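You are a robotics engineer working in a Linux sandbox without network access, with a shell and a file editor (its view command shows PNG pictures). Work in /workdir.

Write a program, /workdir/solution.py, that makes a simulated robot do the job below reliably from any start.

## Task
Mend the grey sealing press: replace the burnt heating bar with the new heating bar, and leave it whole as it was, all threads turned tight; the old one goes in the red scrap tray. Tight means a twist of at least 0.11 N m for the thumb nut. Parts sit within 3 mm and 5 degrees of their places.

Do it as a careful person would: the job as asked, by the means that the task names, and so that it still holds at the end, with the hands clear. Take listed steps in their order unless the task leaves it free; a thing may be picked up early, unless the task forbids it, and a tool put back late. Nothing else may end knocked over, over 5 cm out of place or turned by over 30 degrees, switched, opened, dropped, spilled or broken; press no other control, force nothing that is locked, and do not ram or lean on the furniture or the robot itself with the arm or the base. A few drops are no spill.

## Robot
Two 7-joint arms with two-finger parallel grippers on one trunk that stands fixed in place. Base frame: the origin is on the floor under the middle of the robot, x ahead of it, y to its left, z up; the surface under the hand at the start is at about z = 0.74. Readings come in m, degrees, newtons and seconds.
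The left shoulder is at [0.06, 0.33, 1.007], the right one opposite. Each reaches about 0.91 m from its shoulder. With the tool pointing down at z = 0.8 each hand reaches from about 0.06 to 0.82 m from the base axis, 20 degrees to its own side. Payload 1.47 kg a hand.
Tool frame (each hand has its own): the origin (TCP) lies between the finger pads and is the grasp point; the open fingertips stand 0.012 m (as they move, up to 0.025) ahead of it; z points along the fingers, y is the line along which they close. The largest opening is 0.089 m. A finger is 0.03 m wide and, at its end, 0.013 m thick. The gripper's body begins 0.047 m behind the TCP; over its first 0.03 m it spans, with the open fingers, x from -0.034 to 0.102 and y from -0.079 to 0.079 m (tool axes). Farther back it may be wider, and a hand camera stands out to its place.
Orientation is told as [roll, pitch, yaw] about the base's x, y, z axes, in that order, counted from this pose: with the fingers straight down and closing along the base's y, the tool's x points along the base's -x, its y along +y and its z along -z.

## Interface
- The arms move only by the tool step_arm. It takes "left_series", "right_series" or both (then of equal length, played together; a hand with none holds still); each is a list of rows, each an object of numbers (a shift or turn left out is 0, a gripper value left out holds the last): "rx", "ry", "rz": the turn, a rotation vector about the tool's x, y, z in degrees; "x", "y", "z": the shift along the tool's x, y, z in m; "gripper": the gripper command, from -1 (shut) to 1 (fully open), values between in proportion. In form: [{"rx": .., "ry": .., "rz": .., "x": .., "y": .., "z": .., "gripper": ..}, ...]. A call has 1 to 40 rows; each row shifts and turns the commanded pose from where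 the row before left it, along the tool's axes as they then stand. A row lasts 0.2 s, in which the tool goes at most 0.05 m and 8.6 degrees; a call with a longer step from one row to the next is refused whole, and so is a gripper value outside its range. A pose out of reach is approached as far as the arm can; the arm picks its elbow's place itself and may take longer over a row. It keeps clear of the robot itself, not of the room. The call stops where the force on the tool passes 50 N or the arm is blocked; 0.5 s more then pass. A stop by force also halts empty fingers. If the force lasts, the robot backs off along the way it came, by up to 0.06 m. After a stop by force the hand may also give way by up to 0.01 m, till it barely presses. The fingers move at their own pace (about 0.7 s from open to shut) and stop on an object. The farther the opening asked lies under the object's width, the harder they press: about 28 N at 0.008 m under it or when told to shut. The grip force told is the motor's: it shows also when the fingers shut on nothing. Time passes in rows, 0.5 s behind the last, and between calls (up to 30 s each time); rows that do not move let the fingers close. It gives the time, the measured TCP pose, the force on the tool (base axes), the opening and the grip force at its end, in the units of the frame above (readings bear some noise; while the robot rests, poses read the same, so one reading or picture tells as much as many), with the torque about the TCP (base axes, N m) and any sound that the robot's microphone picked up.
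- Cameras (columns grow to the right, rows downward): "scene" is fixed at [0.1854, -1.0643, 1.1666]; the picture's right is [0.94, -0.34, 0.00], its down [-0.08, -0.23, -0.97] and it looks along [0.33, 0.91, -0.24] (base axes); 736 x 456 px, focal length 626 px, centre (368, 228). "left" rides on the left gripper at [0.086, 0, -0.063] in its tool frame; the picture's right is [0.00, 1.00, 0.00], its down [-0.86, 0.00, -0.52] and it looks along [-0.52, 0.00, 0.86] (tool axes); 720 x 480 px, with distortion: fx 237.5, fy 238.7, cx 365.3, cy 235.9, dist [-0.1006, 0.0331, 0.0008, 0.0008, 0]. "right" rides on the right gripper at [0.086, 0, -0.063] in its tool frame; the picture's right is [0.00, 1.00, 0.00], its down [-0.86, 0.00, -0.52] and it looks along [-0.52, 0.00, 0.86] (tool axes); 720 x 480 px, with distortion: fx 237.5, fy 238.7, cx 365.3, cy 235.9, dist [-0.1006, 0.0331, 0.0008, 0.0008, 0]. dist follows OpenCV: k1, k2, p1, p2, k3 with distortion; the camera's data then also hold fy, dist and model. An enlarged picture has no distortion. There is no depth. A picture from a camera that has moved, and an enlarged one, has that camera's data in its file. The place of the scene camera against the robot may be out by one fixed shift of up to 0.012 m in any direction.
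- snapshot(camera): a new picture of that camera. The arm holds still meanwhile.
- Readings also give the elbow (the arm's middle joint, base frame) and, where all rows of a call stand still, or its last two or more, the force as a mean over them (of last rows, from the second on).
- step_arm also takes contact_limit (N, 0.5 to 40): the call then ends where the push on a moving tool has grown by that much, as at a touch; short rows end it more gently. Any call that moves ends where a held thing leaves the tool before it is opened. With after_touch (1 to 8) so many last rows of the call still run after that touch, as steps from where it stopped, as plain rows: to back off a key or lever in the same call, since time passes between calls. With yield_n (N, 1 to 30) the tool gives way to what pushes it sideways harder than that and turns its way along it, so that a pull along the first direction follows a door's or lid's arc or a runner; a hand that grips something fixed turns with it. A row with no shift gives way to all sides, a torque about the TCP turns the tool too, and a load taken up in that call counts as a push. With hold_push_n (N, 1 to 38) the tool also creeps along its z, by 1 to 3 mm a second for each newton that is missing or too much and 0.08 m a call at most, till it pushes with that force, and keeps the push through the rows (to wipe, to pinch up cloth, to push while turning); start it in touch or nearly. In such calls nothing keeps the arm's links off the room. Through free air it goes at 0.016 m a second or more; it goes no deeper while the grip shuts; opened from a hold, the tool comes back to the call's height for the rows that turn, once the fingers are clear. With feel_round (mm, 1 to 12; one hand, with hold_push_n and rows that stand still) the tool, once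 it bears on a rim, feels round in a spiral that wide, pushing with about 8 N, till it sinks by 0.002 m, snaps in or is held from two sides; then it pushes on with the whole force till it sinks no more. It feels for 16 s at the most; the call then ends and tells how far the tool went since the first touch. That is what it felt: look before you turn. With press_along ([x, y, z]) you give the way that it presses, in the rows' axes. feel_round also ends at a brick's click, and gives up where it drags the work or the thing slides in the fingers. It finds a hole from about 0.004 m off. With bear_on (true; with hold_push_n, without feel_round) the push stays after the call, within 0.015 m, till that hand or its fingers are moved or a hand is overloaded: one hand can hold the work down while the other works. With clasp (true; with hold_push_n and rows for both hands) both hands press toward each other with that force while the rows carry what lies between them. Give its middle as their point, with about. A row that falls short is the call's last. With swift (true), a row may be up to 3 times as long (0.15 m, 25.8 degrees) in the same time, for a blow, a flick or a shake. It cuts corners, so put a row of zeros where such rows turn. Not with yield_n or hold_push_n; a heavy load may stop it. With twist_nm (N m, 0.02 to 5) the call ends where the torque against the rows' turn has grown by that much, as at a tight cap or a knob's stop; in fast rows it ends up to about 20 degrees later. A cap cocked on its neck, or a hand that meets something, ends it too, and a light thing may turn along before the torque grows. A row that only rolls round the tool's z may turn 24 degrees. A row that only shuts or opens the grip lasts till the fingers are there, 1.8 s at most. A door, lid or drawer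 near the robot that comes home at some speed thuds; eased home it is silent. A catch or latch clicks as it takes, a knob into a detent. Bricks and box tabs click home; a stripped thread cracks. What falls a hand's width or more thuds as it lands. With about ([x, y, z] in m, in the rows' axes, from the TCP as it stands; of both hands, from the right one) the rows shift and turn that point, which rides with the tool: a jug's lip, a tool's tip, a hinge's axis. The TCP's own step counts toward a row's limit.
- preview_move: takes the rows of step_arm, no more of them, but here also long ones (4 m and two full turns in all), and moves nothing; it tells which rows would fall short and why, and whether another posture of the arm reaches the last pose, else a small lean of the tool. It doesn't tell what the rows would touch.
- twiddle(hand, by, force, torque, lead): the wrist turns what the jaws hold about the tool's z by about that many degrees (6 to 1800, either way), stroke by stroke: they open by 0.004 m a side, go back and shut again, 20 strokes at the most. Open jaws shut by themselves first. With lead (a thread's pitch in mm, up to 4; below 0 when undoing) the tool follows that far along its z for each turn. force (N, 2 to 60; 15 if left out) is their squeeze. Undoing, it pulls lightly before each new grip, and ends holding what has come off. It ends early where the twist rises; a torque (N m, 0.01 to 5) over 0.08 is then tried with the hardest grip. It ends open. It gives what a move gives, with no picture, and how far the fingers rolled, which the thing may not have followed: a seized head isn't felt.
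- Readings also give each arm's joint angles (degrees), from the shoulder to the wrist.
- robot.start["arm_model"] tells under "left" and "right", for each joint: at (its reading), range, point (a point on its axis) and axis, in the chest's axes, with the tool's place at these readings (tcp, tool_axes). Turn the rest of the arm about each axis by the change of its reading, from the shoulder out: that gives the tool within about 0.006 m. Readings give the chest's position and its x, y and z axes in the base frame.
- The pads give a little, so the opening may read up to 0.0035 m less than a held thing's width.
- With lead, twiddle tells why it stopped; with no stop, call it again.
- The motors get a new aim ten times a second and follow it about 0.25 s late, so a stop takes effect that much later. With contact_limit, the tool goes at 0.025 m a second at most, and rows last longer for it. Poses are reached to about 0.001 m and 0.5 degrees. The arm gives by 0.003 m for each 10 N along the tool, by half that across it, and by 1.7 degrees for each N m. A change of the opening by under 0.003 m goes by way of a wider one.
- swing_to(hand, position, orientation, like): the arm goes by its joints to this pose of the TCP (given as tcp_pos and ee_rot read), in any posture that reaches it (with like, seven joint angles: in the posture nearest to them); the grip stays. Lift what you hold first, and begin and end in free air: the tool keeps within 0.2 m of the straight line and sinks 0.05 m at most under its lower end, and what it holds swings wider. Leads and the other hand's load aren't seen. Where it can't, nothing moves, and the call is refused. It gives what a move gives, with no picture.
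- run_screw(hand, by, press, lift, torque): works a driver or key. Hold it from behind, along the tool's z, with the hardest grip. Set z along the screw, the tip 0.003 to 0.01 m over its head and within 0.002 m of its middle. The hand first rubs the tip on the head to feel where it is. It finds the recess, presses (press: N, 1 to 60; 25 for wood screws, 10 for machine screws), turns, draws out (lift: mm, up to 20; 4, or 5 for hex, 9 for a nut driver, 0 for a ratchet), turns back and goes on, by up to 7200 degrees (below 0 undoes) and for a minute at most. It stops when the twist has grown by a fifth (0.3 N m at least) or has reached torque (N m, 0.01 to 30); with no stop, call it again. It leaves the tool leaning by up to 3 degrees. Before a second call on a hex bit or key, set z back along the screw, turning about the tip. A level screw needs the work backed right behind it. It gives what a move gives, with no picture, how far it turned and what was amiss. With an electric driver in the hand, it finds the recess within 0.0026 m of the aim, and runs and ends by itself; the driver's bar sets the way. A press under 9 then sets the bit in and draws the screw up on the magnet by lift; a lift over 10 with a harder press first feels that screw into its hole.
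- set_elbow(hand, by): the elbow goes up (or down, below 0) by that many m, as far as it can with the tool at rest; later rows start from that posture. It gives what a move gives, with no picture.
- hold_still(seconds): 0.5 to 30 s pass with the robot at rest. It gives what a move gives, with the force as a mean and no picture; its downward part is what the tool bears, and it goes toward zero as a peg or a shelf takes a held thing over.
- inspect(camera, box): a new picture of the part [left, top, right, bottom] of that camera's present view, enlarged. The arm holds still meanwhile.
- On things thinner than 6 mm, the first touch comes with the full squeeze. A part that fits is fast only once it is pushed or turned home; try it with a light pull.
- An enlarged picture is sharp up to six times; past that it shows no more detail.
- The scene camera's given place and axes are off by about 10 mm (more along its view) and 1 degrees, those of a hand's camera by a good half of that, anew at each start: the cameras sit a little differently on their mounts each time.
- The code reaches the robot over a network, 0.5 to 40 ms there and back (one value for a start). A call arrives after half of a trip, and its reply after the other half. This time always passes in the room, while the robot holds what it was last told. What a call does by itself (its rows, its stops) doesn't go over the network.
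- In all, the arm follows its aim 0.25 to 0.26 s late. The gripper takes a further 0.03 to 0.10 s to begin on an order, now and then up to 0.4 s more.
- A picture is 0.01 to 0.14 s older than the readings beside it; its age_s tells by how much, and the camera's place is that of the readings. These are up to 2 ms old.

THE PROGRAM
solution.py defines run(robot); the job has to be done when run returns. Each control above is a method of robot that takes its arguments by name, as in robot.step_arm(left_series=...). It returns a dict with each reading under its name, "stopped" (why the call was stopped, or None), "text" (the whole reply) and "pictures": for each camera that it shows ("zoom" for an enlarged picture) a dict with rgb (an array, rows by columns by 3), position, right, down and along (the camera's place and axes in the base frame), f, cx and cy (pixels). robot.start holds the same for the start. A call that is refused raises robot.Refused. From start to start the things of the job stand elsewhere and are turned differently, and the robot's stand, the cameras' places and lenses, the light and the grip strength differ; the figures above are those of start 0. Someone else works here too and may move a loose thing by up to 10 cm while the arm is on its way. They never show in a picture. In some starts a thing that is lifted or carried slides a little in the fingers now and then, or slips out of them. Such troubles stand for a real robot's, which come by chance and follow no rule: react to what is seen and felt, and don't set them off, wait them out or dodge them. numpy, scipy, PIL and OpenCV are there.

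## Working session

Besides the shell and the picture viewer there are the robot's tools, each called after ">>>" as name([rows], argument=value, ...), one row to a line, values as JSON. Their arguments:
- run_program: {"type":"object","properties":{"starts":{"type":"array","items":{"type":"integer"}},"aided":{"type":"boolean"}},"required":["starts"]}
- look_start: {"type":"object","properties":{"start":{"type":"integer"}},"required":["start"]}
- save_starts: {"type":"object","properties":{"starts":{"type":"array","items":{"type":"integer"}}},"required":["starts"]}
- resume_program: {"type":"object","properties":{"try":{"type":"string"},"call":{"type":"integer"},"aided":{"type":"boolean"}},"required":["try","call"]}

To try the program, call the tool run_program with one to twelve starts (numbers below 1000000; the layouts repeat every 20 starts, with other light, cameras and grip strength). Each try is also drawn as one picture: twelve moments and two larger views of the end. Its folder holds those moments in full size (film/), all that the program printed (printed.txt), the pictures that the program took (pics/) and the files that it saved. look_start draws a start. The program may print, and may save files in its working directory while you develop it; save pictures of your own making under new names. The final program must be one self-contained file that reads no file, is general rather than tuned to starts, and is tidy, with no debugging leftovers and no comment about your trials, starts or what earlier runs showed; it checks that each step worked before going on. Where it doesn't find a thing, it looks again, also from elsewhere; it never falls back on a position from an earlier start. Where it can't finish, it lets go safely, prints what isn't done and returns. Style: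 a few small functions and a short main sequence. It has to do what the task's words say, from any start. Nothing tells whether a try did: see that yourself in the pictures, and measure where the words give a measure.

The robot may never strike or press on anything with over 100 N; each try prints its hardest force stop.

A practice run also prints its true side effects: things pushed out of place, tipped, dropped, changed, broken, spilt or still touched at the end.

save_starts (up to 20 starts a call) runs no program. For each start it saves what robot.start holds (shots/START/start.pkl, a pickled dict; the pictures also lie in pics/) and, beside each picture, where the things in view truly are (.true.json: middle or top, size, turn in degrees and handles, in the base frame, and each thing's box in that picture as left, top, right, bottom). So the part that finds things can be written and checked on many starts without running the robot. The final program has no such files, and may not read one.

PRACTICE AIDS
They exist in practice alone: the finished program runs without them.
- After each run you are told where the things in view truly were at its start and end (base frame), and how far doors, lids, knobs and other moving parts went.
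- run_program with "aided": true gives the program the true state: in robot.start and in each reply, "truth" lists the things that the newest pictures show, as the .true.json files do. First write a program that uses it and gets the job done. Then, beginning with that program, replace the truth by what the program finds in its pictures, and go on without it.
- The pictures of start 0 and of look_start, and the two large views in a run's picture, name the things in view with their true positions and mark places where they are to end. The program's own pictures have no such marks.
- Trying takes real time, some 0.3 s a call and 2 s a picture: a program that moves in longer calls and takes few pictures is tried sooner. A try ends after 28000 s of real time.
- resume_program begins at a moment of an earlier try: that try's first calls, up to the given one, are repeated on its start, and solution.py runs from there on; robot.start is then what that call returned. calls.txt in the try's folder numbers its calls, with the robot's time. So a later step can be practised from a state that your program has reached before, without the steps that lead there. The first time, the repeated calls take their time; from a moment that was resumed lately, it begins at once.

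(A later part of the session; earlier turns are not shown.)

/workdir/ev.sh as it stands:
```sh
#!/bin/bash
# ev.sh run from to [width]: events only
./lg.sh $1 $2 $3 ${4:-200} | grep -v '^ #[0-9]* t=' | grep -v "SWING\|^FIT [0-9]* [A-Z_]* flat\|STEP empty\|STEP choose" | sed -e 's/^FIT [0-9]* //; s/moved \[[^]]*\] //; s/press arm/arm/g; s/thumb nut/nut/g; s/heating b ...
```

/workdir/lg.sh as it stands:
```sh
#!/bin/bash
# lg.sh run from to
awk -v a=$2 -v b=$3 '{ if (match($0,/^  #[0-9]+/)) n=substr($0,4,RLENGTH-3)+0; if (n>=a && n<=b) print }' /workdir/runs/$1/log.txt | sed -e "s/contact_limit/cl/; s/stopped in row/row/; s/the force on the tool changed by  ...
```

```bash
cd /workdir; ./ev.sh 036_start284 330 1400 215 | awk '/^[A-Z_]* (loose|hand)/{k=$1; if (k==p) next; p=k; print; next} {p=""; print}' | grep -v "^HOME\|^NUT\|^TRAY\|STEP peer" | head -150
```

```text
PRINT the fingers missed the cover; trying again
STEP move #345 t=536.7 ['cover [541. -14.7 740.] [92.9]']
COVER loose [541.7 -15. 739.6] [-0.1 -0.1 92.9] agree [1.0, 1.0] [([0.542, -0.015, 0.746], -87.0, 0)]
STEP rake #354 t=548.8 ['cover [541.6 -14.8 740.] [92.9]']
COVER loose [543.5 -26.3 739.7] [-0.1 0.1 92.9] agree [0.95, 0.0] [([0.543, -0.019, 0.746], -87.0, 0)]
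STEP pick #374 t=582.4 ['right', 'cover [543. -18.5 740.] [92.9]', '[543. -18.5 767.5] [-87.1]']
PRINT the fingers met something on their way; trying again
STEP move #383 t=597.4 ['cover [543. -18.5 740.] [92.9]']
COVER loose [543.3 -19. 739.2] [-0.2 0.1 92.9] agree [1.0, 1.0] [([0.543, -0.019, 0.746], -87.0, 0)]
STEP rake #391 t=601.5 ['cover [543. -18.7 740.] [92.9]']
COVER loose [549.1 -60.2 739.6] [-0.2 0. 93.] agree [0.87, 0.0] [([0.548, -0.038, 0.746], -87.0, 0)]
STEP rake #411 t=635.5 ['cover [547.8 -37.5 740.] [93.]']
COVER loose [558.2 -155.3 739.9] [-0. 0.1 92.7] agree [0.45, 0.0] [([0.554, -0.064, 0.746], -87.0, 0)]
SEARCH cover [74, 75] 0.97 None [554 -64 740] 92 | 0.54 None [538 -46 792] 92
COVER loose [554. -63.8 738.9] [-0.2 0.2 93.2] agree [1.0, 1.0] [([0.554, -0.064, 0.746], -87.0, 0)]
STEP rake #454 t=695.8 ['cover [553.7 -63.4 740.] [93.3]']
COVER loose [540. -99.5 741.] [-0. 0.2 94.1] agree [0.02, 0.0] [([0.551, -0.078, 0.746], -87.0, 0)]
STEP rake #474 t=729.6 ['cover [551.2 -77.6 740.] [93.3]']
COVER loose [535. -117.7 740.4] [-0.1 0.1 94.9] agree [0.02, 0.0] [([0.547, -0.096, 0.746], -87.0, 0)]
STEP rake #503 t=774.0 ['cover [547.4 -95.3 740.] [93.3]']
COVER loose [547.4 -99.6 739.2] [-0.3 0.1 93.3] agree [1.0, 1.0] [([0.547, -0.099, 0.746], -87.0, 0)]
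STEP pick #522 t=805.0 ['right', 'cover [547.2 -99.5 740.] [93.3]', '[549.5 -139.4 767.5] [-86.7]']
PRINT the fingers missed the cover; trying again
STEP move #536 t=831.2 ['cover [547.2 -99.5 740.] [93.3]']
COVER loose [545.6 -98.9 739.7] [-0.1 -0.1 93.9] agree [0.0, 0.59] [([0.555, -0.098, 0.746], -86.0, 0)]
STEP rake #544 t=835.5 ['cover [555.3 -98.2 740.] [94.]']
COVER loose [544.3 -126.1 740.2] [93.7] agree [0.0, 0.0] [([0.554, -0.109, 0.746], -86.0, 0)]
STEP rake #562 t=866.0 ['cover [553.9 -108.9 740.] [93.9]']
COVER loose [553.4 -109.4 739.8] [-0.1 -0.2 93.9] agree [1.0, 1.0] [([0.553, -0.11, 0.746], -86.0, 0)]
STEP pick #580 t=896.2 ['right', 'cover [553.3 -109.4 740.] [93.9]', '[556. -149.3 767.5] [-86.1]']
PRINT the fingers met something on their way; trying again
STEP move #591 t=914.1 ['cover [553.3 -109.4 740.] [93.9]']
COVER loose [553.5 -109.5 739.6] [-0.2 -0. 93.9] agree [1.0, 1.0] [([0.553, -0.11, 0.746], -86.0, 0)]
STEP rake #599 t=918.4 ['cover [553.4 -109.4 740.] [93.9]']
COVER loose [542. -121.2 739.1] [-0. -0.2 92.7] agree [0.0, 0.0] [([0.551, -0.114, 0.746], -86.0, 0)]
STEP rake #617 t=947.6 ['cover [550.4 -113.9 740.] [93.9]']
COVER loose [539.7 -117. 739.6] [-0.1 -0.1 93.7] agree [0.0, 0.95] [([0.543, -0.117, 0.746], -86.0, 0)]
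STEP pick #635 t=977.1 ['right', 'cover [542.9 -116.7 740.] [93.8]', '[545.5 -156.6 767.5] [-86.2]']
STEP put #643 t=991.3 ['right', '[542. -182. 740.] [95.]']
COVER loose [543.1 -182.1 739.3] [-0.4 0. 94.9] agree [1.0, 1.0] [([0.543, -0.182, 0.746], -85.0, 0)]
STEP move #657 t=1005.9 ['burnt bar [616.2 12.3 792.] [92.5]']
OLD_BAR loose [618.9 13. 791.8] [-0.3 -0.2 91.8] agree [0.12, 1.0] [([0.623, 0.013, 0.796], -86.0, 0)]
OLD_BAR loose [622.7 13.3 791.8] [-0.3 -0.2 94.4] agree [1.0, 1.0] [([0.623, 0.013, 0.796], -86.0, 0)]
STEP pick #682 t=1029.1 ['left', 'burnt bar [622.6 13.2 792.] [94.4]', '[622.6 13.2 819.] [94.4]']
STEP put #691 t=1042.7 ['left', '[434.4 -153.2 744.] [89.6]']
PRINT INJECTED DROP after row 1
PRINT the burnt bar slipped out of the left hand; trying again
STEP move #697 t=1049.5 ['burnt bar [622.3 13.9 830.2] [0.3 0. 94.5]']
OLD_BAR loose [623.2 11.8 833.8] [0.3 -0. 94.3] agree [0.17, 0.02] [([0.623, 0.013, 0.796], -86.0, 0)]
SEARCH burnt bar [140, 141] 0.29 None [624 14 792] 96 | 0.06 None [660 -28 740] 96 | 0.05 None [572 88 744] 162
OLD_BAR loose [623.1 13.3 791.4] [-0.1 -0.3 94.6] agree [1.0, 1.0] [([0.623, 0.013, 0.796], -86.0, 0)]
OLD_BAR loose [622.8 13.1 791.9] [-0.2 -0.1 94.6] agree [1.0, 1.0] [([0.623, 0.013, 0.796], -86.0, 0)]
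STEP pick #736 t=1090.5 ['left', 'burnt bar [622.7 13.1 792.] [94.5]', '[622.7 13.1 819.] [94.5]']
STEP put #743 t=1101.6 ['left', '[434.2 -153.1 744.] [89.7]']
OLD_BAR loose [434.7 -153.5 743.3] [-0.3 0.1 89.8] agree [1.0, 1.0] [([0.435, -0.154, 0.748], -90.0, 0)]
STEP move #758 t=1125.0 ['new bar [490. 152. 752.] [105.]']
NEW_BAR loose [489.8 153.9 751.8] [0.3 -0.1 103.6] agree [0.98, 1.0] [([0.49, 0.153, 0.756], -77.0, 0)]
STEP pick #783 t=1147.7 ['left', 'new bar [489.8 153.9 752.] [103.6]', '[489.8 153.9 779.] [103.6]']
STEP put #790 t=1160.4 ['left', '[622.4 13.1 792.] [94.4]']
PRINT INJECTED DROP after row 9
PRINT the new bar slipped out of the left hand; trying again
STEP move #796 t=1168.5 ['new bar [556.7 85. 866.] [-0. 0.2 99.1]']
NEW_BAR loose [557.9 83.9 864.9] [-0.1 0.9 98.3] agree [0.0, 0.3] [([0.557, 0.085, 0.744], -81.0, 0)]
SEARCH new bar [174, 175] 0.43 None [558 84 740] 99 | 0.17 None [554 88 752] 99 | 0.11 None [526 104 792] 111
NEW_BAR loose [556.8 85.4 739.8] [0.2 -0.2 99.] agree [0.98, 1.0] [([0.557, 0.085, 0.744], -81.0, 0)]
STEP rake #835 t=1204.5 ['new bar [556.9 85.4 740.] [98.9]']
NEW_BAR loose [551.3 59.2 739.7] [-0. -0.1 98.3] agree [0.09, 0.16] [([0.554, 0.065, 0.744], -81.0, 0)]
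STEP rake #869 t=1244.1 ['new bar [553.7 65.8 740.] [98.8]']
NEW_BAR loose [542. 69.1 739.2] [0.1 -0.4 97.3] agree [1.0, 1.0] [([0.542, 0.069, 0.744], -83.0, 0)]
STEP rake #903 t=1283.3 ['new bar [541.7 69. 740.] [97.3]']
NEW_BAR loose [538.1 53.9 740.3] [0. -0.5 97.6] agree [0.12, 0.12] [([0.542, 0.06, 0.744], -83.0, 0)]
STEP rake #937 t=1322.8 ['new bar [541.5 60.5 740.] [97.2]']
NEW_BAR loose [539.2 71.7 739.9] [-0. 0.3 97.3] agree [0.11, 0.14] [([0.543, 0.064, 0.744], -83.0, 0)]
STEP pick #971 t=1363.8 ['left', 'new bar [542.5 64.8 740.] [97.2]', '[542.5 64.8 767.] [97.2]']
PRINT the fingers met something on their way; trying again
STEP move #980 t=1379.0 ['new bar [542.5 64.8 740.] [97.2]']
NEW_BAR loose [542.4 65.1 739.5] [0.2 -0.2 97.2] agree [1.0, 1.0] [([0.543, 0.064, 0.744], -83.0, 0)]
STEP rake #1004 t=1393.4 ['new bar [542.4 64.7 740.] [97.1]']
NEW_BAR loose [544.3 64.7 739.9] [0.1 -0.1 97.5] agree [0.98, 1.0] [([0.544, 0.064, 0.744], -83.0, 0)]
STEP pick #1038 t=1433.9 ['left', 'new bar [544.2 64.7 740.] [97.5]', '[546.8 44.9 767.] [97.5]']
PRINT the fingers met something on their way; trying again
STEP move #1047 t=1449.0 ['new bar [544.2 64.7 740.] [97.5]']
NEW_BAR loose [544.2 64.6 740.4] [0. 0.1 97.5] agree [1.0, 1.0] [([0.544, 0.064, 0.744], -83.0, 0)]
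STEP rake #1071 t=1463.5 ['new bar [544.2 64.7 740.] [97.5]']
NEW_BAR loose [537.4 77.9 740.1] [0. -0.6 97.1] agree [0.14, 0.12] [([0.542, 0.072, 0.744], -83.0, 0)]
STEP rake #1105 t=1504.4 ['new bar [542.3 72.7 740.] [97.5]']
NEW_BAR loose [543.5 49.6 740.1] [97.4] agree [0.12, 0.12] [([0.545, 0.056, 0.744], -83.0, 0)]
STEP rake #1139 t=1544.8 ['new bar [545.3 56.6 740.] [97.5]']
NEW_BAR loose [540.7 67.4 739.] [0.2 -0.4 97.6] agree [1.0, 1.0] [([0.541, 0.067, 0.744], -83.0, 0)]
STEP rake #1173 t=1584.3 ['new bar [540.6 67.2 740.] [97.5]']
NEW_BAR loose [544.1 50.5 739.6] [-0. -0.4 98.6] agree [0.12, 0.16] [([0.544, 0.057, 0.744], -83.0, 0)]
STEP rake #1207 t=1623.0 ['new bar [543.6 57.3 740.] [97.]']
NEW_BAR loose [544.6 33.5 739.3] [-0. -0.2 96.5] agree [0.12, 0.14] [([0.547, 0.04, 0.744], -83.0, 0)]
STEP rake #1241 t=1662.5 ['new bar [546.9 40. 740.] [96.7]']
NEW_BAR loose [541.1 49.7 740.3] [0.1 0. 96.7] agree [0.97, 1.0] [([0.541, 0.05, 0.744], -83.0, 0)]
STEP rake #1275 t=1702.8 ['new bar [541.2 50. 740.] [96.7]']
NEW_BAR loose [539.9 63.1 740.2] [-0. 0.3 96.9] agree [0.11, 0.12] [([0.543, 0.056, 0.744], -83.0, 0)]
STEP rake #1309 t=1742.3 ['new bar [542.9 56.2 740.] [96.7]']
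PRINT the new bar is not in its place; trying again
STEP move #1321 t=1766.8 ['new bar [539. 86.6 740.] [96.7]']
NEW_BAR loose [539.2 84.6 739.8] [-0. 0.1 97.] agree [0.12, 0.14] [([0.542, 0.078, 0.744], -83.0, 0)]
STEP rake #1345 t=1784.2 ['new bar [542.4 77.9 740.] [97.]']
NEW_BAR loose [540.6 72. 739.9] [0.2 -0.1 96.9] agree [1.0, 1.0] [([0.541, 0.072, 0.744], -83.0, 0)]
STEP rake #1379 t=1825.0 ['new bar [540.7 71.9 740.] [96.9]']
NEW_BAR loose [542.9 58.3 739.4] [-0. -0.1 96.3] agree [0.11, 0.12] [([0.544, 0.064, 0.744], -83.0, 0)]
Traceback (most recent call last):
 File "solution.py", line 1480, in run
 try: _run(s)
 ~~~~^^^
 File "solution.py", line 1377, in run
 mend(bench)
 ~~~~^^^^^^^
 File "solution.py", line 1361, in mend
 persist(refit, bench, bench.new_bar, PINS)
 ~~~~~~~^^^^^^^^^^^^^^^^^^^^^^^^^^^^^^^^^^^
 File "solution.py", line 1306, in persist
 return step(bench, *arguments)
 File "solution.py", line 1350, in refit
 hand = move(bench, part)
 File "solution.py", line 1457, in g
 r = f(*a, **k)
 File "solution.py", line 1266, in move
 locate(bench, support, [hand])
 ~~~~~~^^^^^^^^^^^^^^^^^^^^^^^^
 File "solution.py", line 941, in locate
 frame = inspect(bench, hand, part, guess)
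 File "solution.py", line 905, in inspect
 views = look(bench, hand, shape, guess, shape.sights, viewpoints(hand, shape, guess, TRAVEL)[:2])
 File "solution.py", line 897, in look
 hand.travel(viewpoint)
 ~~~~~~~~~~~^^^^^^^^^^^
 File "solution.py", line 641, in travel
 self.go(*self.route(target))
 ~~~~~~~^^^^^^^^^^^^^^^^^^^^^
 File "solution.py", line 588, in go
 stopped = self.slide(*targets, **options)
 File "solution.py", line 583, in slide
 if stopped := self.play(steps[first:first + 40], **options):
 ~~~~~~~~~^^^^^^^^^^^^^^^^^^^^^^^^^^^^^^^^^^^^
 File "solution.py", line 543, in play
 reply = self.robot.step_arm(**{f"{self.side}_series": rows}, **options)
 File "solution.py", line 1398, in call
 if s.n > CAP: raise RuntimeError('call cap')
 ^^^^^^^^^^^^^^^^^^^^^^^^^^^^^^
RuntimeError: call cap
```

```bash
cd /workdir; ./lg.sh 036_start284 835 845 200 | grep -v "^FIT" ; ./lg.sh 036_start284 869 879 200 | grep -v "^FIT"; ./lg.sh 036_start284 903 912 200 | grep -v "^FIT";  ./lg.sh 036_start284 937 946 200 | grep -v "^FIT"; ./lg.sh 036_start284 971 979 200 | grep -v "^FIT"; ./lg.sh 036_start284 354 363 200 | grep -v "^FIT"; ./lg.sh 036_start284 411 420 200 | grep -v "^FIT"; grep -h "slipped" runs/0{18,19,20,21,22,23,24,25,26,27,28}*/log.txt | sed 's/out of.*//' | sort | uniq -c; for r in 018 023 024 028 029; do echo $r $(ls -d runs/$r* | wc -l) inj $(cat runs/$r*/log.txt | grep -c INJECTED) slips $(cat runs/$r*/log.txt | grep -c slipped); done
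```

```text
 #836 t=1209.7 l 16 p=[0.5458 0.0839 0.8993] r=[0.3 0.2 9.] F=[0.6 -0.5 0.6] Tz=0.01 w=0.0888 q=[4.2 19.9 25.5] 
 #837 t=1211.1 l 1 g p=[0.5461 0.084 0.8996] r=[0.1 0.1 9.] F=[-0.3 0.1 0.] Tz=-0.01 w=0.0001 q=[4. 19.7 25.6] 
 #838 t=1215.4 l 10 {'cl': 6} p=[0.5453 0.0839 0.8054] r=[0.1 0.1 9.] F=[-0.2 0.2 -0.7] Tz=-0.01 w=0.0001 q=[5.7 28.3 23.1] 
 #839 t=1219.6 l 21 {'cl': 3} p=[0.546 0.0837 0.7734] r=[0.1 0.1 9.] F=[-0.1 -0.9 0.4] Tz=0.0 w=0.0001 q=[6.6 32. 21.8] STOP row 18 (left hand): force
 #840 t=1220.4 l 1 p=[0.5463 0.0835 0.7733] r=[0.1 0. 9.] F=[-0.9 0.5 3.5] Tz=0.0 w=0.0001 q=[6.6 32. 21.8] 
 #841 t=1221.1 l 1 g p=[0.5463 0.0835 0.7733] r=[0.1 0. 9.] F=[-1.2 1.3 3.2] Tz=0.03 w=0.0001 q=[6.6 32. 21.8] 
 #842 t=1223.3 l 13 {'cl': 10} p=[0.5394 0.0587 0.7731] r=[0. -0.1 8.8] F=[-0.3 -0.9 2.4] Tz=-0.03 w=0.0001 q=[9.1 32.9 22.1] STOP row 8 (left hand): force
 #843 t=1224.1 l 1 g p=[0.5392 0.0587 0.773] r=[-0.1 -0.4 8.9] F=[-0.3 0.5 4.2] Tz=0.04 w=0.0001 q=[9.2 32.8 22.1] 
 #844 t=1226.2 l 8 p=[0.5389 0.0591 0.8985] r=[-0.1 -0.2 8.9] F=[0.2 0.8 0.7] Tz=-0.02 w=0.0001 q=[5.6 20.8 27.] 
 #845 t=1227.6 l 1 g p=[0.539 0.059 0.8985] r=[-0.1 -0.2 8.9] F=[0.8 -0.3 0.6] Tz=-0.01 w=0.0885 q=[5.6 20.9 27.] 
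 #870 t=1249.5 l 16 p=[0.5415 0.0644 0.8996] r=[-0.3 0. 8.6] F=[0.1 -1.1 -0.9] Tz=0.03 w=0.0885 q=[4.2 20.8 27.8] 
 #871 t=1250.8 l 1 g p=[0.5414 0.0647 0.8994] r=[-0.3 0. 8.6] F=[-0.5 0.7 -0.2] Tz=-0.03 w=0.0 q=[4.2 20.8 27.7] 
 #872 t=1255.2 l 10 {'cl': 6} p=[0.5419 0.0647 0.8061] r=[-0.3 0. 8.6] F=[-0.1 -0.6 0.7] Tz=0.0 w=0.0 q=[6.1 29.4 25.] 
 #873 t=1259.3 l 21 {'cl': 3} p=[0.5428 0.0634 0.7734] r=[-0.3 0. 8.6] F=[0.5 -0.2 0.2] Tz=-0.01 w=0.0 q=[7.2 33.2 23.5] STOP row 18 (left hand): force
 #874 t=1260.1 l 1 p=[0.5432 0.0631 0.7733] r=[0.1 -0.1 8.6] F=[-1.7 0.4 5.2] Tz=0.02 w=0.0 q=[7.5 33.4 23.3] 
 #875 t=1260.8 l 1 g p=[0.5432 0.0631 0.7733] r=[0.1 -0.1 8.6] F=[0. 0.8 3.3] Tz=0.03 w=0.0 q=[7.5 33.4 23.3] 
 #876 t=1262.4 l 5 {'cl': 10} p=[0.5275 0.0676 0.7734] r=[0.1 -0.1 8.6] F=[0.5 -0.9 4.1] Tz=-0.02 w=0.0 q=[6.9 31. 23.8] 
 #877 t=1263.1 l 1 g p=[0.5275 0.0676 0.7734] r=[0.1 -0.1 8.6] F=[0.9 0.3 4.5] Tz=0.01 w=0.0 q=[6.9 31. 23.8] 
 #878 t=1265.3 l 8 p=[0.5261 0.0692 0.8972] r=[0.2 0. 8.6] F=[-0.2 0.6 -0.2] Tz=0.01 w=0.0 q=[2.8 18.3 29.2] 
 #879 t=1266.6 l 1 g p=[0.5263 0.0692 0.8974] r=[0.2 0. 8.9] F=[-0.8 -0.3 -0.1] Tz=-0.04 w=0.0889 q=[2.8 18.3 29.2] 
 #904 t=1288.6 l 15 p=[0.5293 0.0675 0.9002] r=[0.3 -0.1 7.3] F=[-0.3 -0.6 0.3] Tz=0.02 w=0.0889 q=[1.9 19. 30.4] 
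 #905 t=1289.9 l 1 g p=[0.5293 0.0676 0.9004] r=[0.3 -0.2 7.3] F=[-1.1 0.7 0.] Tz=0.0 w=0.0001 q=[1.9 19. 30.4] 
 #906 t=1294.3 l 10 {'cl': 6} p=[0.5286 0.0676 0.8037] r=[0.3 -0.2 7.3] F=[0.4 0.3 -0.1] Tz=-0.02 w=0.0001 q=[4.3 28. 27.1] 
 #907 t=1298.3 l 21 {'cl': 3} p=[0.5296 0.0682 0.7734] r=[0.3 -0.2 7.3] F=[-0.1 -0.9 -0.2] Tz=0.01 w=0.0001 q=[5.3 31.7 25.5] STOP row 17 (left hand): force
 #908 t=1299.0 l 1 p=[0.5299 0.0679 0.7733] r=[0.3 -0.3 7.3] F=[-1.3 1.1 3.5] Tz=0.0 w=0.0001 q=[5.3 31.7 25.5] 
 #909 t=1299.8 l 1 g p=[0.5299 0.0679 0.7733] r=[0.3 -0.3 7.3] F=[-1.1 1. 3.7] Tz=-0.03 w=0.0001 q=[5.3 31.7 25.5] 
 #910 t=1301.1 l 4 {'cl': 10} p=[0.5266 0.0516 0.7731] r=[-0.2 -0.2 7.3] F=[-0.1 1.8 6.6] Tz=0.01 w=0.0001 q=[6.7 32.5 25.8] 
 #911 t=1301.9 l 1 g p=[0.5267 0.0518 0.7733] r=[-0.4 0. 7.2] F=[-0.3 0.8 4.8] Tz=-0.03 w=0.0001 q=[6.4 32.5 26.] 
 #912 t=1304.0 l 8 p=[0.5267 0.0533 0.8973] r=[-0.4 0.3 7.3] F=[0.7 0.1 -0.1] Tz=-0.01 w=0.0001 q=[2.1 20.3 31.8] 
 #938 t=1328.1 l 15 p=[0.5302 0.058 0.9008] r=[-0.1 0.2 7.3] F=[0.4 -0.2 -0.8] Tz=-0.04 w=0.0888 q=[1.5 20.3 32.] 
 #939 t=1329.4 l 1 g p=[0.5303 0.0582 0.9008] r=[-0.1 0.1 7.3] F=[-0.8 0. -0.3] Tz=-0.01 w=0.0002 q=[1.5 20.3 31.9] 
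 #940 t=1334.5 l 10 {'cl': 6} p=[0.5287 0.0578 0.8065] r=[-0.1 0.1 7.3] F=[0.2 0.9 0.5] Tz=0.02 w=0.0002 q=[3.9 28.9 28.6] 
 #941 t=1338.7 l 21 {'cl': 3} p=[0.5294 0.0591 0.7732] r=[-0.1 0.1 7.3] F=[-0.2 -0.2 1.] Tz=0.02 w=0.0002 q=[5. 32.6 26.8] STOP row 18 (left hand): force
 #942 t=1339.4 l 1 p=[0.5296 0.0589 0.7731] r=[-0.1 0. 7.3] F=[-1. 0.9 3.8] Tz=-0.01 w=0.0002 q=[5.1 32.7 26.7] 
 #943 t=1340.1 l 1 g p=[0.5296 0.0589 0.7731] r=[-0.1 0. 7.3] F=[-2.2 1. 3.1] Tz=-0.01 w=0.0002 q=[5.1 32.7 26.7] 
 #944 t=1341.5 l 4 {'cl': 10} p=[0.5272 0.0734 0.7732] r=[-0.1 0. 7.3] F=[-1.1 -0.2 5.6] Tz=-0.02 w=0.0002 q=[3.2 31.2 27.] 
 #945 t=1342.2 l 1 g p=[0.5272 0.0734 0.7732] r=[-0.1 0. 7.3] F=[-2.6 0.1 5.2] Tz=0.01 w=0.0002 q=[3.3 31.3 26.9] 
 #946 t=1344.4 l 8 p=[0.5269 0.0732 0.8974] r=[-0.1 0.1 7.3] F=[0.2 0.5 -0.3] Tz=-0.03 w=0.0002 q=[-1.2 18.6 33.] 
 #972 t=1365.4 l 1 p=[0.5414 0.066 0.8997] r=[-0.1 0.1 97.1] F=[-0.1 0.8 -0.5] Tz=0.01 w=0.0891 q=[8.5 20. 22.7] 
 #973 t=1366.6 l 1 g p=[0.5414 0.0657 0.8996] r=[0. 0.1 97.1] F=[-0.8 0. -0.4] Tz=-0.04 w=0.0277 q=[8.5 20. 22.7] 
 #974 t=1371.4 l 11 {'cl': 10} p=[0.5419 0.0645 0.7924] r=[0. 0. 97.1] F=[-0.1 0.4 -0.5] Tz=0.0 w=0.0277 q=[10.7 30. 19.8] 
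 #975 t=1372.2 l 1 p=[0.5418 0.0646 0.7922] r=[0. 0.1 97.1] F=[0. 0.5 0.6] Tz=0.0 w=0.0277 q=[10.7 30. 19.8] 
 #976 t=1374.1 l 7 {'cl': 6} p=[0.5423 0.0645 0.7751] r=[-0.1 0.1 97.1] F=[0.1 0.3 -0.3] Tz=0.01 w=0.0277 q=[11.2 32. 19.1] STOP row 7 (left hand): force
PRINT the fingers met something on their way; trying again
 #977 t=1375.0 l 1 g p=[0.5423 0.0645 0.7751] r=[-0.1 0.1 97.1] F=[0.1 0.5 -0.4] Tz=-0.01 w=0.0394 q=[11.2 32. 19.1] 
 #978 t=1377.2 l 8 p=[0.5409 0.065 0.9006] r=[-0.2 0.1 97.1] F=[0.2 0.4 -0.8] Tz=0.01 w=0.0394 q=[8.6 19.9 22.8] 
 #979 t=1378.3 l 1 g p=[0.541 0.0649 0.9001] r=[-0.1 0.1 97.1] F=[-0.1 0.5 0.2] Tz=-0.01 w=0.089 q=[8.6 20. 22.8] 
 #355 t=553.0 r 14 p=[0.535 -0.0129 0.8993] r=[0.3 0. 3.1] F=[-0.4 -0.1 0.] Tz=-0.01 w=0.0887 q=[-10. 34.1 54.2] 
 #356 t=554.4 r 1 g p=[0.5351 -0.0131 0.8995] r=[0.3 -0.1 3.1] F=[0. -0.5 -0.5] Tz=0.04 w=0.0002 q=[-10. 34.1 54.2] 
 #357 t=558.5 r 10 {'cl': 6} p=[0.5347 -0.015 0.809] r=[0.3 0. 3.1] F=[-0.3 -0.2 1.] Tz=0.01 w=0.0002 q=[-6.9 41. 48.] 
 #358 t=562.8 r 21 {'cl': 3} p=[0.5353 -0.0142 0.7769] r=[0.3 0. 3.1] F=[0.3 0.3 0.6] Tz=0.03 w=0.0002 q=[-5. 44.2 45.3] STOP row 19 (right hand): force
 #359 t=563.5 r 1 p=[0.5354 -0.0141 0.7768] r=[0.3 -0.1 3.1] F=[-1.6 -1.3 4.8] Tz=-0.03 w=0.0002 q=[-5. 44.2 45.3] 
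 #360 t=564.2 r 1 g p=[0.5354 -0.0141 0.7767] r=[0.3 -0.1 3.1] F=[-1. -0.5 2.6] Tz=-0.02 w=0.0002 q=[-5. 44.2 45.3] 
 #361 t=565.7 r 31 {'cl': 10} p=[0.5364 -0.0243 0.7769] r=[-0.1 0. 2.7] F=[-0.6 -1.3 2.5] Tz=0.0 w=0.0002 q=[-6. 43.5 45.2] STOP row 4 (right hand): force
 #362 t=566.4 r 1 g p=[0.5364 -0.0243 0.7768] r=[-0.1 -0.1 2.7] F=[-1. -1.9 5.4] Tz=-0.02 w=0.0002 q=[-6. 43.5 45.2] 
 #363 t=568.6 r 8 p=[0.5357 -0.0243 0.8976] r=[0. -0.1 2.8] F=[-0.8 0. -0.9] Tz=-0.04 w=0.0002 q=[-11.1 32.7 53.5] 
 #412 t=640.0 r 15 p=[0.536 -0.0383 0.8991] r=[0. 0.1 2.6] F=[0.6 -0.2 0.3] Tz=0.01 w=0.0888 q=[-10.6 29.4 50.1] 
 #413 t=641.3 r 1 g p=[0.5359 -0.0383 0.8991] r=[0. 0.1 2.6] F=[-0.4 -0.1 0.1] Tz=0.0 w=0.0001 q=[-10.6 29.3 50.1] 
 #414 t=645.5 r 10 {'cl': 6} p=[0.5361 -0.0385 0.8079] r=[0. 0.1 3.1] F=[-0.8 0.1 -0.8] Tz=0.02 w=0.0001 q=[-6.8 37.2 44.1] 
 #415 t=649.5 r 21 {'cl': 3} p=[0.5359 -0.0381 0.7766] r=[0. 0.1 3.1] F=[-0.6 -1.2 0.1] Tz=0.0 w=0.0001 q=[-5.1 40.3 41.7] STOP row 18 (right hand): force
 #416 t=650.3 r 1 p=[0.536 -0.038 0.7766] r=[0. 0. 3.1] F=[-1.1 -1. 4.] Tz=0.01 w=0.0001 q=[-5.1 40.3 41.6] 
 #417 t=651.0 r 1 g p=[0.536 -0.038 0.7766] r=[0. 0. 3.1] F=[-1.3 -1.1 3.8] Tz=-0.02 w=0.0001 q=[-5.1 40.3 41.6] 
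 #418 t=657.8 r 31 {'cl': 10} p=[0.5415 -0.1584 0.7768] r=[0.1 0. 3.1] F=[-0.5 1.2 1.8] Tz=0.03 w=0.0001 q=[-21.6 32.8 43.2] 
 #419 t=658.5 r 1 g p=[0.5415 -0.1585 0.7768] r=[0. 0. 3.1] F=[0.6 0.6 2.] Tz=0.04 w=0.0001 q=[-21.6 32.8 43.1] 
 #420 t=660.6 r 8 p=[0.5412 -0.16 0.8997] r=[0. 0. 3.1] F=[-0.5 -0.4 -0.8] Tz=0.03 w=0.0001 q=[-30.4 19. 54.1] 
      2 PRINT the burnt heating bar slipped 
      6 PRINT the cloth cover slipped 
      3 PRINT the new heating bar slipped 
      5 PRINT the press arm slipped 
     14 PRINT the thumb nut slipped 
018 6 inj 0 slips 5
023 1 inj 0 slips 0
024 10 inj 15 slips 18
028 12 inj 0 slips 4
029 10 inj 29 slips 35
```

```bash
cd /workdir; ./ev.sh 036_start299 300 1400 215 | awk '/^[A-Z_]* (loose|hand)/{k=$1; if (k==p) next; p=k; print; next} {p=""; print}' | grep -v "^HOME\|^NUT\|^TRAY\|STEP peer\|_BAR" | head -120; for r in 018 024 028 029; do for d in runs/${r}_*; do awk -v d=$d '/INJECTED/{inj=1} /slipped/{ if(!inj) print d, last, "|", $0; inj=0} /^STEP (put|pick|screw)/{last=substr($0,1,90)}' $d/log.txt; done; done | cut -c6-200
```

```text
COVER loose [519.3 -65.1 735.4] [0.1 0.2 99.2] agree [0.37, 0.48] [([0.517, -0.061, 0.749], -81.0, 178)]
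SEARCH cover [40, 41] 0.61 None [522 -90 740] 99 | 0.40 None [510 -60 792] 99
COVER loose [523.8 -92.3 736.] [0.3 1.7 99.3] agree [0.35, 0.01] [([0.517, -0.061, 0.749], -81.0, 178)]
SEARCH cover [40, 41] 0.93 180 [518 -60 740] 99 | 0.87 180 [516 -64 752] 99 | 0.74 180 [512 -58 770] 99
PEER [516.7 -61.4 745.9] [0. -2.9 99.] 180 [([0.517, -0.061, 0.749], -81.0, 178)]
COVER loose [519. -63. 741.6] [0.1 -4.1 99.1] agree [0.39, 0.92] [([0.517, -0.061, 0.749], -81.0, 178)]
STEP rake #332 t=458.6 ['cover lie 180 [516.7 -61.4 745.9] [0. -2.9 99.]']
PEER [513.1 -86.4 743.7] [0. 1.8 -81.7] 180 [([0.513, -0.086, 0.749], -81.0, 178)]
COVER loose [514.8 -88. 740.7] [-0.3 3.7 -81.6] agree [0.37, 0.93] [([0.513, -0.086, 0.749], -81.0, 178)]
STEP pick #361 t=500.9 ['right', 'cover lie 180 [513.1 -86.4 743.7] [0. 1.8 -81.7]', '[513.2 -87.3 771.2] [0. 1.8 -81.7]']
STEP lay_aside #370 t=515.5 ['right', 'cover lie 180 [513.1 -86.4 743.7] [0. 1.8 -81.7]']
STEP hand_over #370 t=515.5 ['right']
PARK [510. -138. 740.] [-95.]
STEP put #383 t=550.9 ['left', '[510. -138. 740.] [-95.]']
COVER loose [508.2 -140.4 738.8] [-0.3 0.2 84.7] agree [1.0, 1.0] [([0.508, -0.14, 0.746], 85.0, 0)]
STEP move #398 t=576.1 ['burnt bar [600.6 1.3 792.] [106.1]']
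STEP pick #422 t=594.0 ['right', 'burnt bar [598.7 1.5 792.] [106.1]', '[598.7 1.5 819.] [-73.9]']
STEP put #430 t=606.1 ['right', '[404. -126.4 744.] [76.4]']
PRINT INJECTED DROP after row 7
PRINT the burnt bar slipped out of the right hand; trying again
STEP move #436 t=614.3 ['burnt bar [509.9 -56.4 816.6] [-0.1 -0.2 92.6]']
SEARCH burnt bar [84, 85] 0.24 None [524 -52 744] 92 | 0.19 None [528 -46 740] 96 | 0.14 None [502 -12 792] 102
STEP pick #475 t=649.1 ['right', 'burnt bar [523. -48.1 752.5] [0.1 -0.1 94.4]', '[523. -48.2 779.5] [-0.1 0.1 -85.6]']
STEP put #483 t=664.0 ['right', '[403.9 -126.4 744.] [76.4]']
STEP move #497 t=679.4 ['new bar [406. 138. 752.] [117.]']
STEP pick #521 t=697.6 ['right', 'new bar [406.6 139. 752.] [117.8]', '[406.6 139. 779.] [-62.2]']
STEP put #529 t=711.6 ['right', '[598.7 1.3 792.] [106.2]']
PRINT INJECTED DROP after row 6
PRINT the new bar slipped out of the right hand; trying again
STEP move #535 t=719.1 ['new bar [469.3 93.5 814.4] [-0.1 0.1 113.9]']
SEARCH new bar [118, 119] 0.41 None [462 106 752] 108 | 0.19 None [464 100 740] 108 | 0.07 None [494 80 792] 177
STEP pick #574 t=754.4 ['right', 'new bar [461.7 103.5 749.3] [0.4 6.5 108.7]', '[467.3 87.7 778.4] [-0.4 -6.5 -71.3]']
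STEP put #581 t=767.8 ['right', '[598.8 1.3 792.] [106.2]']
STEP move #604 t=791.8 ['cover [507.9 -139.9 740.] [84.7]']
COVER loose [509.4 -140.2 738.9] [-0.2 0.3 84.1] agree [1.0, 1.0] [([0.51, -0.14, 0.746], 84.0, 0)]
STEP pick #628 t=810.7 ['right', 'cover [509.3 -139.9 740.] [84.1]', '[509.3 -139.9 767.5] [-95.9]']
STEP put #637 t=826.0 ['right', '[598.8 1.3 792.] [106.2]']
PRINT INJECTED DROP after row 12
PRINT the cover slipped out of the right hand; trying again
STEP move #643 t=835.7 ['cover [598.2 0.2 834.9] [-0.4 0.1 106.2]']
COVER loose [597.6 -2. 833.4] [-0.4 -0.3 105.] agree [0.0, 0.08] [([0.527, -0.023, 0.746], 104.0, 0)]
SEARCH cover [154, 155] 0.94 None [528 -24 740] 105 | 0.48 None [512 -28 792] 105
COVER loose [526.8 -23.4 739.3] [0. 0.1 104.1] agree [1.0, 1.0] [([0.527, -0.023, 0.746], 104.0, 0)]
STEP rake #684 t=879.9 ['cover [526.7 -22.9 740.] [104.1]']
COVER loose [528.5 -23.3 738.8] [-0.1 0.3 104.1] agree [1.0, 1.0] [([0.528, -0.023, 0.746], 104.0, 0)]
STEP pick #720 t=924.9 ['right', 'cover [528. -23.1 740.] [104.1]', '[528. -23.1 767.5] [-75.9]']
PRINT the right hand fell short: row 11 (right hand): force
STEP move #727 t=939.0 ['cover [528. -23.1 740.] [104.1]']
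COVER loose [528.2 -23.3 739.4] [-0. 0.1 104.1] agree [1.0, 1.0] [([0.528, -0.023, 0.746], 104.0, 0)]
STEP rake #751 t=954.5 ['cover [528.1 -23.2 740.] [104.1]']
COVER loose [555.2 -102.6 739.4] [-0.3 -0. 103.9] agree [0.77, 0.0] [([0.547, -0.067, 0.746], 104.0, 0)]
SEARCH cover [200, 201] 0.99 None [546 -68 740] 105 | 0.48 None [534 -50 792] 105
COVER loose [546.4 -67.5 739.8] [-0.1 -0.1 104.] agree [1.0, 1.0] [([0.547, -0.067, 0.746], 104.0, 0)]
STEP rake #810 t=1027.0 ['cover [546.2 -67.2 740.] [103.9]']
COVER loose [549.5 -86.2 739.] [-0.6 0.1 103.9] agree [0.95, 0.0] [([0.548, -0.079, 0.746], 104.0, 0)]
STEP rake #846 t=1072.7 ['cover [547.4 -78.9 740.] [103.9]']
COVER loose [506.3 -108.8 739.7] [-0. 0.2 105.2] agree [0.03, 0.01] [([0.538, -0.088, 0.746], 105.0, 0)]
STEP rake #890 t=1123.4 ['cover [537.8 -88.5 740.] [104.4]']
COVER loose [504.5 -96.4 739.6] [0. -0.1 105.4] agree [0.05, 0.0] [([0.53, -0.09, 0.746], 104.0, 0)]
STEP rake #934 t=1172.7 ['cover [529.1 -90.1 740.] [103.9]']
COVER loose [510.8 -115. 740.4] [-0. 0.1 105.7] agree [0.0, 0.0] [([0.524, -0.1, 0.746], 104.0, 0)]
STEP rake #970 t=1218.6 ['cover [523.5 -100.8 740.] [103.8]']
COVER loose [524.2 -106.7 739.2] [-0.3 0.1 103.7] agree [1.0, 1.0] [([0.524, -0.106, 0.746], 104.0, 0)]
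STEP rake #1006 t=1265.7 ['cover [523.9 -106.5 740.] [103.8]']
COVER loose [527.6 -124.9 738.6] [-0.8 0.1 103.7] agree [0.95, 0.0] [([0.525, -0.112, 0.746], 104.0, 0)]
STEP pick #1042 t=1311.9 ['right', 'cover [524.2 -112.5 740.] [103.7]', '[524.2 -112.5 767.5] [-76.3]']
STEP put #1050 t=1327.0 ['right', '[598.8 1.3 792.] [106.2]']
COVER hand [598.7 0.7 809.5] [-0.1 0.6 106.] agree [1.0, 1.0] [([0.599, 0.001, 0.816], 106.0, 0)]
PRINT the cover is not in its place; trying again
STEP move #1067 t=1347.5 ['cover [598.8 1.3 792.] [106.2]']
COVER loose [599.2 1.6 791.1] [-0.2 0.3 106.] agree [1.0, 1.0] [([0.599, 0.002, 0.798], 106.0, 0)]
STEP move #1075 t=1351.7 ['nut [618.3 -201.6 740.] [-50.]']
STEP pick #1095 t=1371.1 ['right', 'nut [618.4 -201.7 740.] [-50.]', '[618.4 -201.7 771.5] [-80.]']
STEP put #1103 t=1384.8 ['right', '[631.2 -110.1 800.] [106.2]']
STEP screw_down #1120 t=1408.0 ['right', 'nut [630.8 -110.7 800.] [-53.8]']
STEP move #1215 t=1562.6 ['nut [490.2 50. 740.] [170.]']
STEP pick #1237 t=1590.6 ['left', 'nut [482.9 42.8 740.] [170.]', '[482.9 42.8 771.5] [65.]']
STEP put #1245 t=1609.7 ['left', '[566.3 112.6 800.] [106.2]']
STEP screw_down #1267 t=1636.0 ['left', 'nut [566.5 111.6 800.] [176.2]']
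STEP move #1365 t=1794.2 ['arm [552. -363.7 740.] [174.7]']
ARM loose [552. -363.6 739.7] [0.2 -0.1 174.7] agree [0.93, 1.0] [([0.599, 0.001, 0.798], 106.0, 0), ([0.537, -0.362, 0.762], -5.0, 0)]
STEP pick #1386 t=1821.6 ['right', 'arm [552. -363.6 740.] [174.7]', '[552. -363.6 774.] [174.7]']
STEP put #1394 t=1835.5 ['right', '[598.3 0.2 804.] [105.8]']
ARM hand [598.8 0.6 838.9] [-0.1 0.2 105.9] agree [1.0, 1.0] [([0.599, 0.001, 0.798], 106.0, 0), ([0.595, 0.015, 0.862], -74.0, 0)]
018_start0 STEP put #471 t=603.9 ['left', '[625.4  48.5 792. ] [-0.  -0.  98.2]'] | PRINT the thumb nut slipped out of the right hand; trying again
018_start1 STEP put #384 t=502.4 ['right', '[ 495.6 -171.4  744. ] [  0.   -0.  162.1]'] | PRINT the new heating bar slipped out of the left hand; trying again
018_start1 STEP screw_down #708 t=917.1 ['thumb nut'] | PRINT the press arm slipped out of the right hand; trying again
018_start12 STEP screw_down #1091 t=1376.2 ['thumb nut'] | PRINT the press arm slipped out of the right hand; trying again
018_start14 STEP put #49 t=54.6 ['right', '[ 576. -412.  740.] [  0.   0. 176.]'] | PRINT the thumb nut slipped out of the right hand; trying again
024_start120 STEP pick #407 t=584.1 ['left', 'burnt heating bar [520.6  72.5 740. ] [ 0.  -0.  97.5]',  | PRINT the burnt heating bar slipped out of the left hand; trying again
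024_start129 STEP pick #64 t=100.6 ['right', 'thumb nut [ 671.7 -128.4  795. ] [  0.   -0.  108.2]', '[ | PRINT the thumb nut slipped out of the right hand; trying again
024_start129 STEP pick #382 t=560.6 ['right', 'cloth cover [635.1 -17.8 792. ] [ -0.    0.  108.1]', '[ | PRINT the cloth cover slipped out of the right hand; trying again
028_start206 STEP put #1066 t=1443.4 ['right', '[ 644. -170.  740.] [  0.   0. 150.]'] | PRINT the cloth cover slipped out of the right hand; trying again
028_start209 STEP put #371 t=505.9 ['left', '[635.4 -17.4 792. ] [ -0.   -0.  108.4]'] | PRINT the new heating bar slipped out of the left hand; trying again
028_start216 STEP put #606 t=811.0 ['left', '[526.4  10.9 800. ] [ -0.    0.  107.7]'] | PRINT the thumb nut slipped out of the left hand; trying again
028_start218 STEP put #395 t=586.7 ['right', '[468.  74. 740.] [ 0.  0. 85.]'] | PRINT the cloth cover slipped out of the right hand; trying again
029_start223 STEP pick #84 t=153.6 ['right', 'press arm lie -90 [ 496.7 -425.4  742.9] [  0.    0.3 164 | PRINT the press arm slipped out of the left hand; trying again
029_start223 STEP put #1346 t=2100.7 ['right', '[ 574. -414.  740.] [  0.   0. 175.]'] | PRINT the press arm slipped out of the right hand; trying again
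029_start227 STEP pick #165 t=387.9 ['right', 'press arm lie 90 [ 485.2 -153.3  746.2] [ 0.   1.4 91.5] | PRINT the press arm slipped out of the right hand; trying again
029_start227 STEP pick #219 t=501.9 ['right', 'press arm lie 90 [ 490.1 -189.8  744.7] [ 0.  2. 92.]',  | PRINT the press arm slipped out of the right hand; trying again
029_start227 STEP pick #246 t=547.4 ['right', 'press arm lie 90 [ 486.5 -187.2  740.1] [ 0.   0.  93.3] | PRINT the press arm slipped out of the right hand; trying again
029_start227 STEP pick #379 t=842.5 ['left', 'press arm lie -90 [397.5 112.8 744.3] [ 0.  -0.7 56. ]',  | PRINT The press is not mended: the press arm slipped out of the left hand.
```

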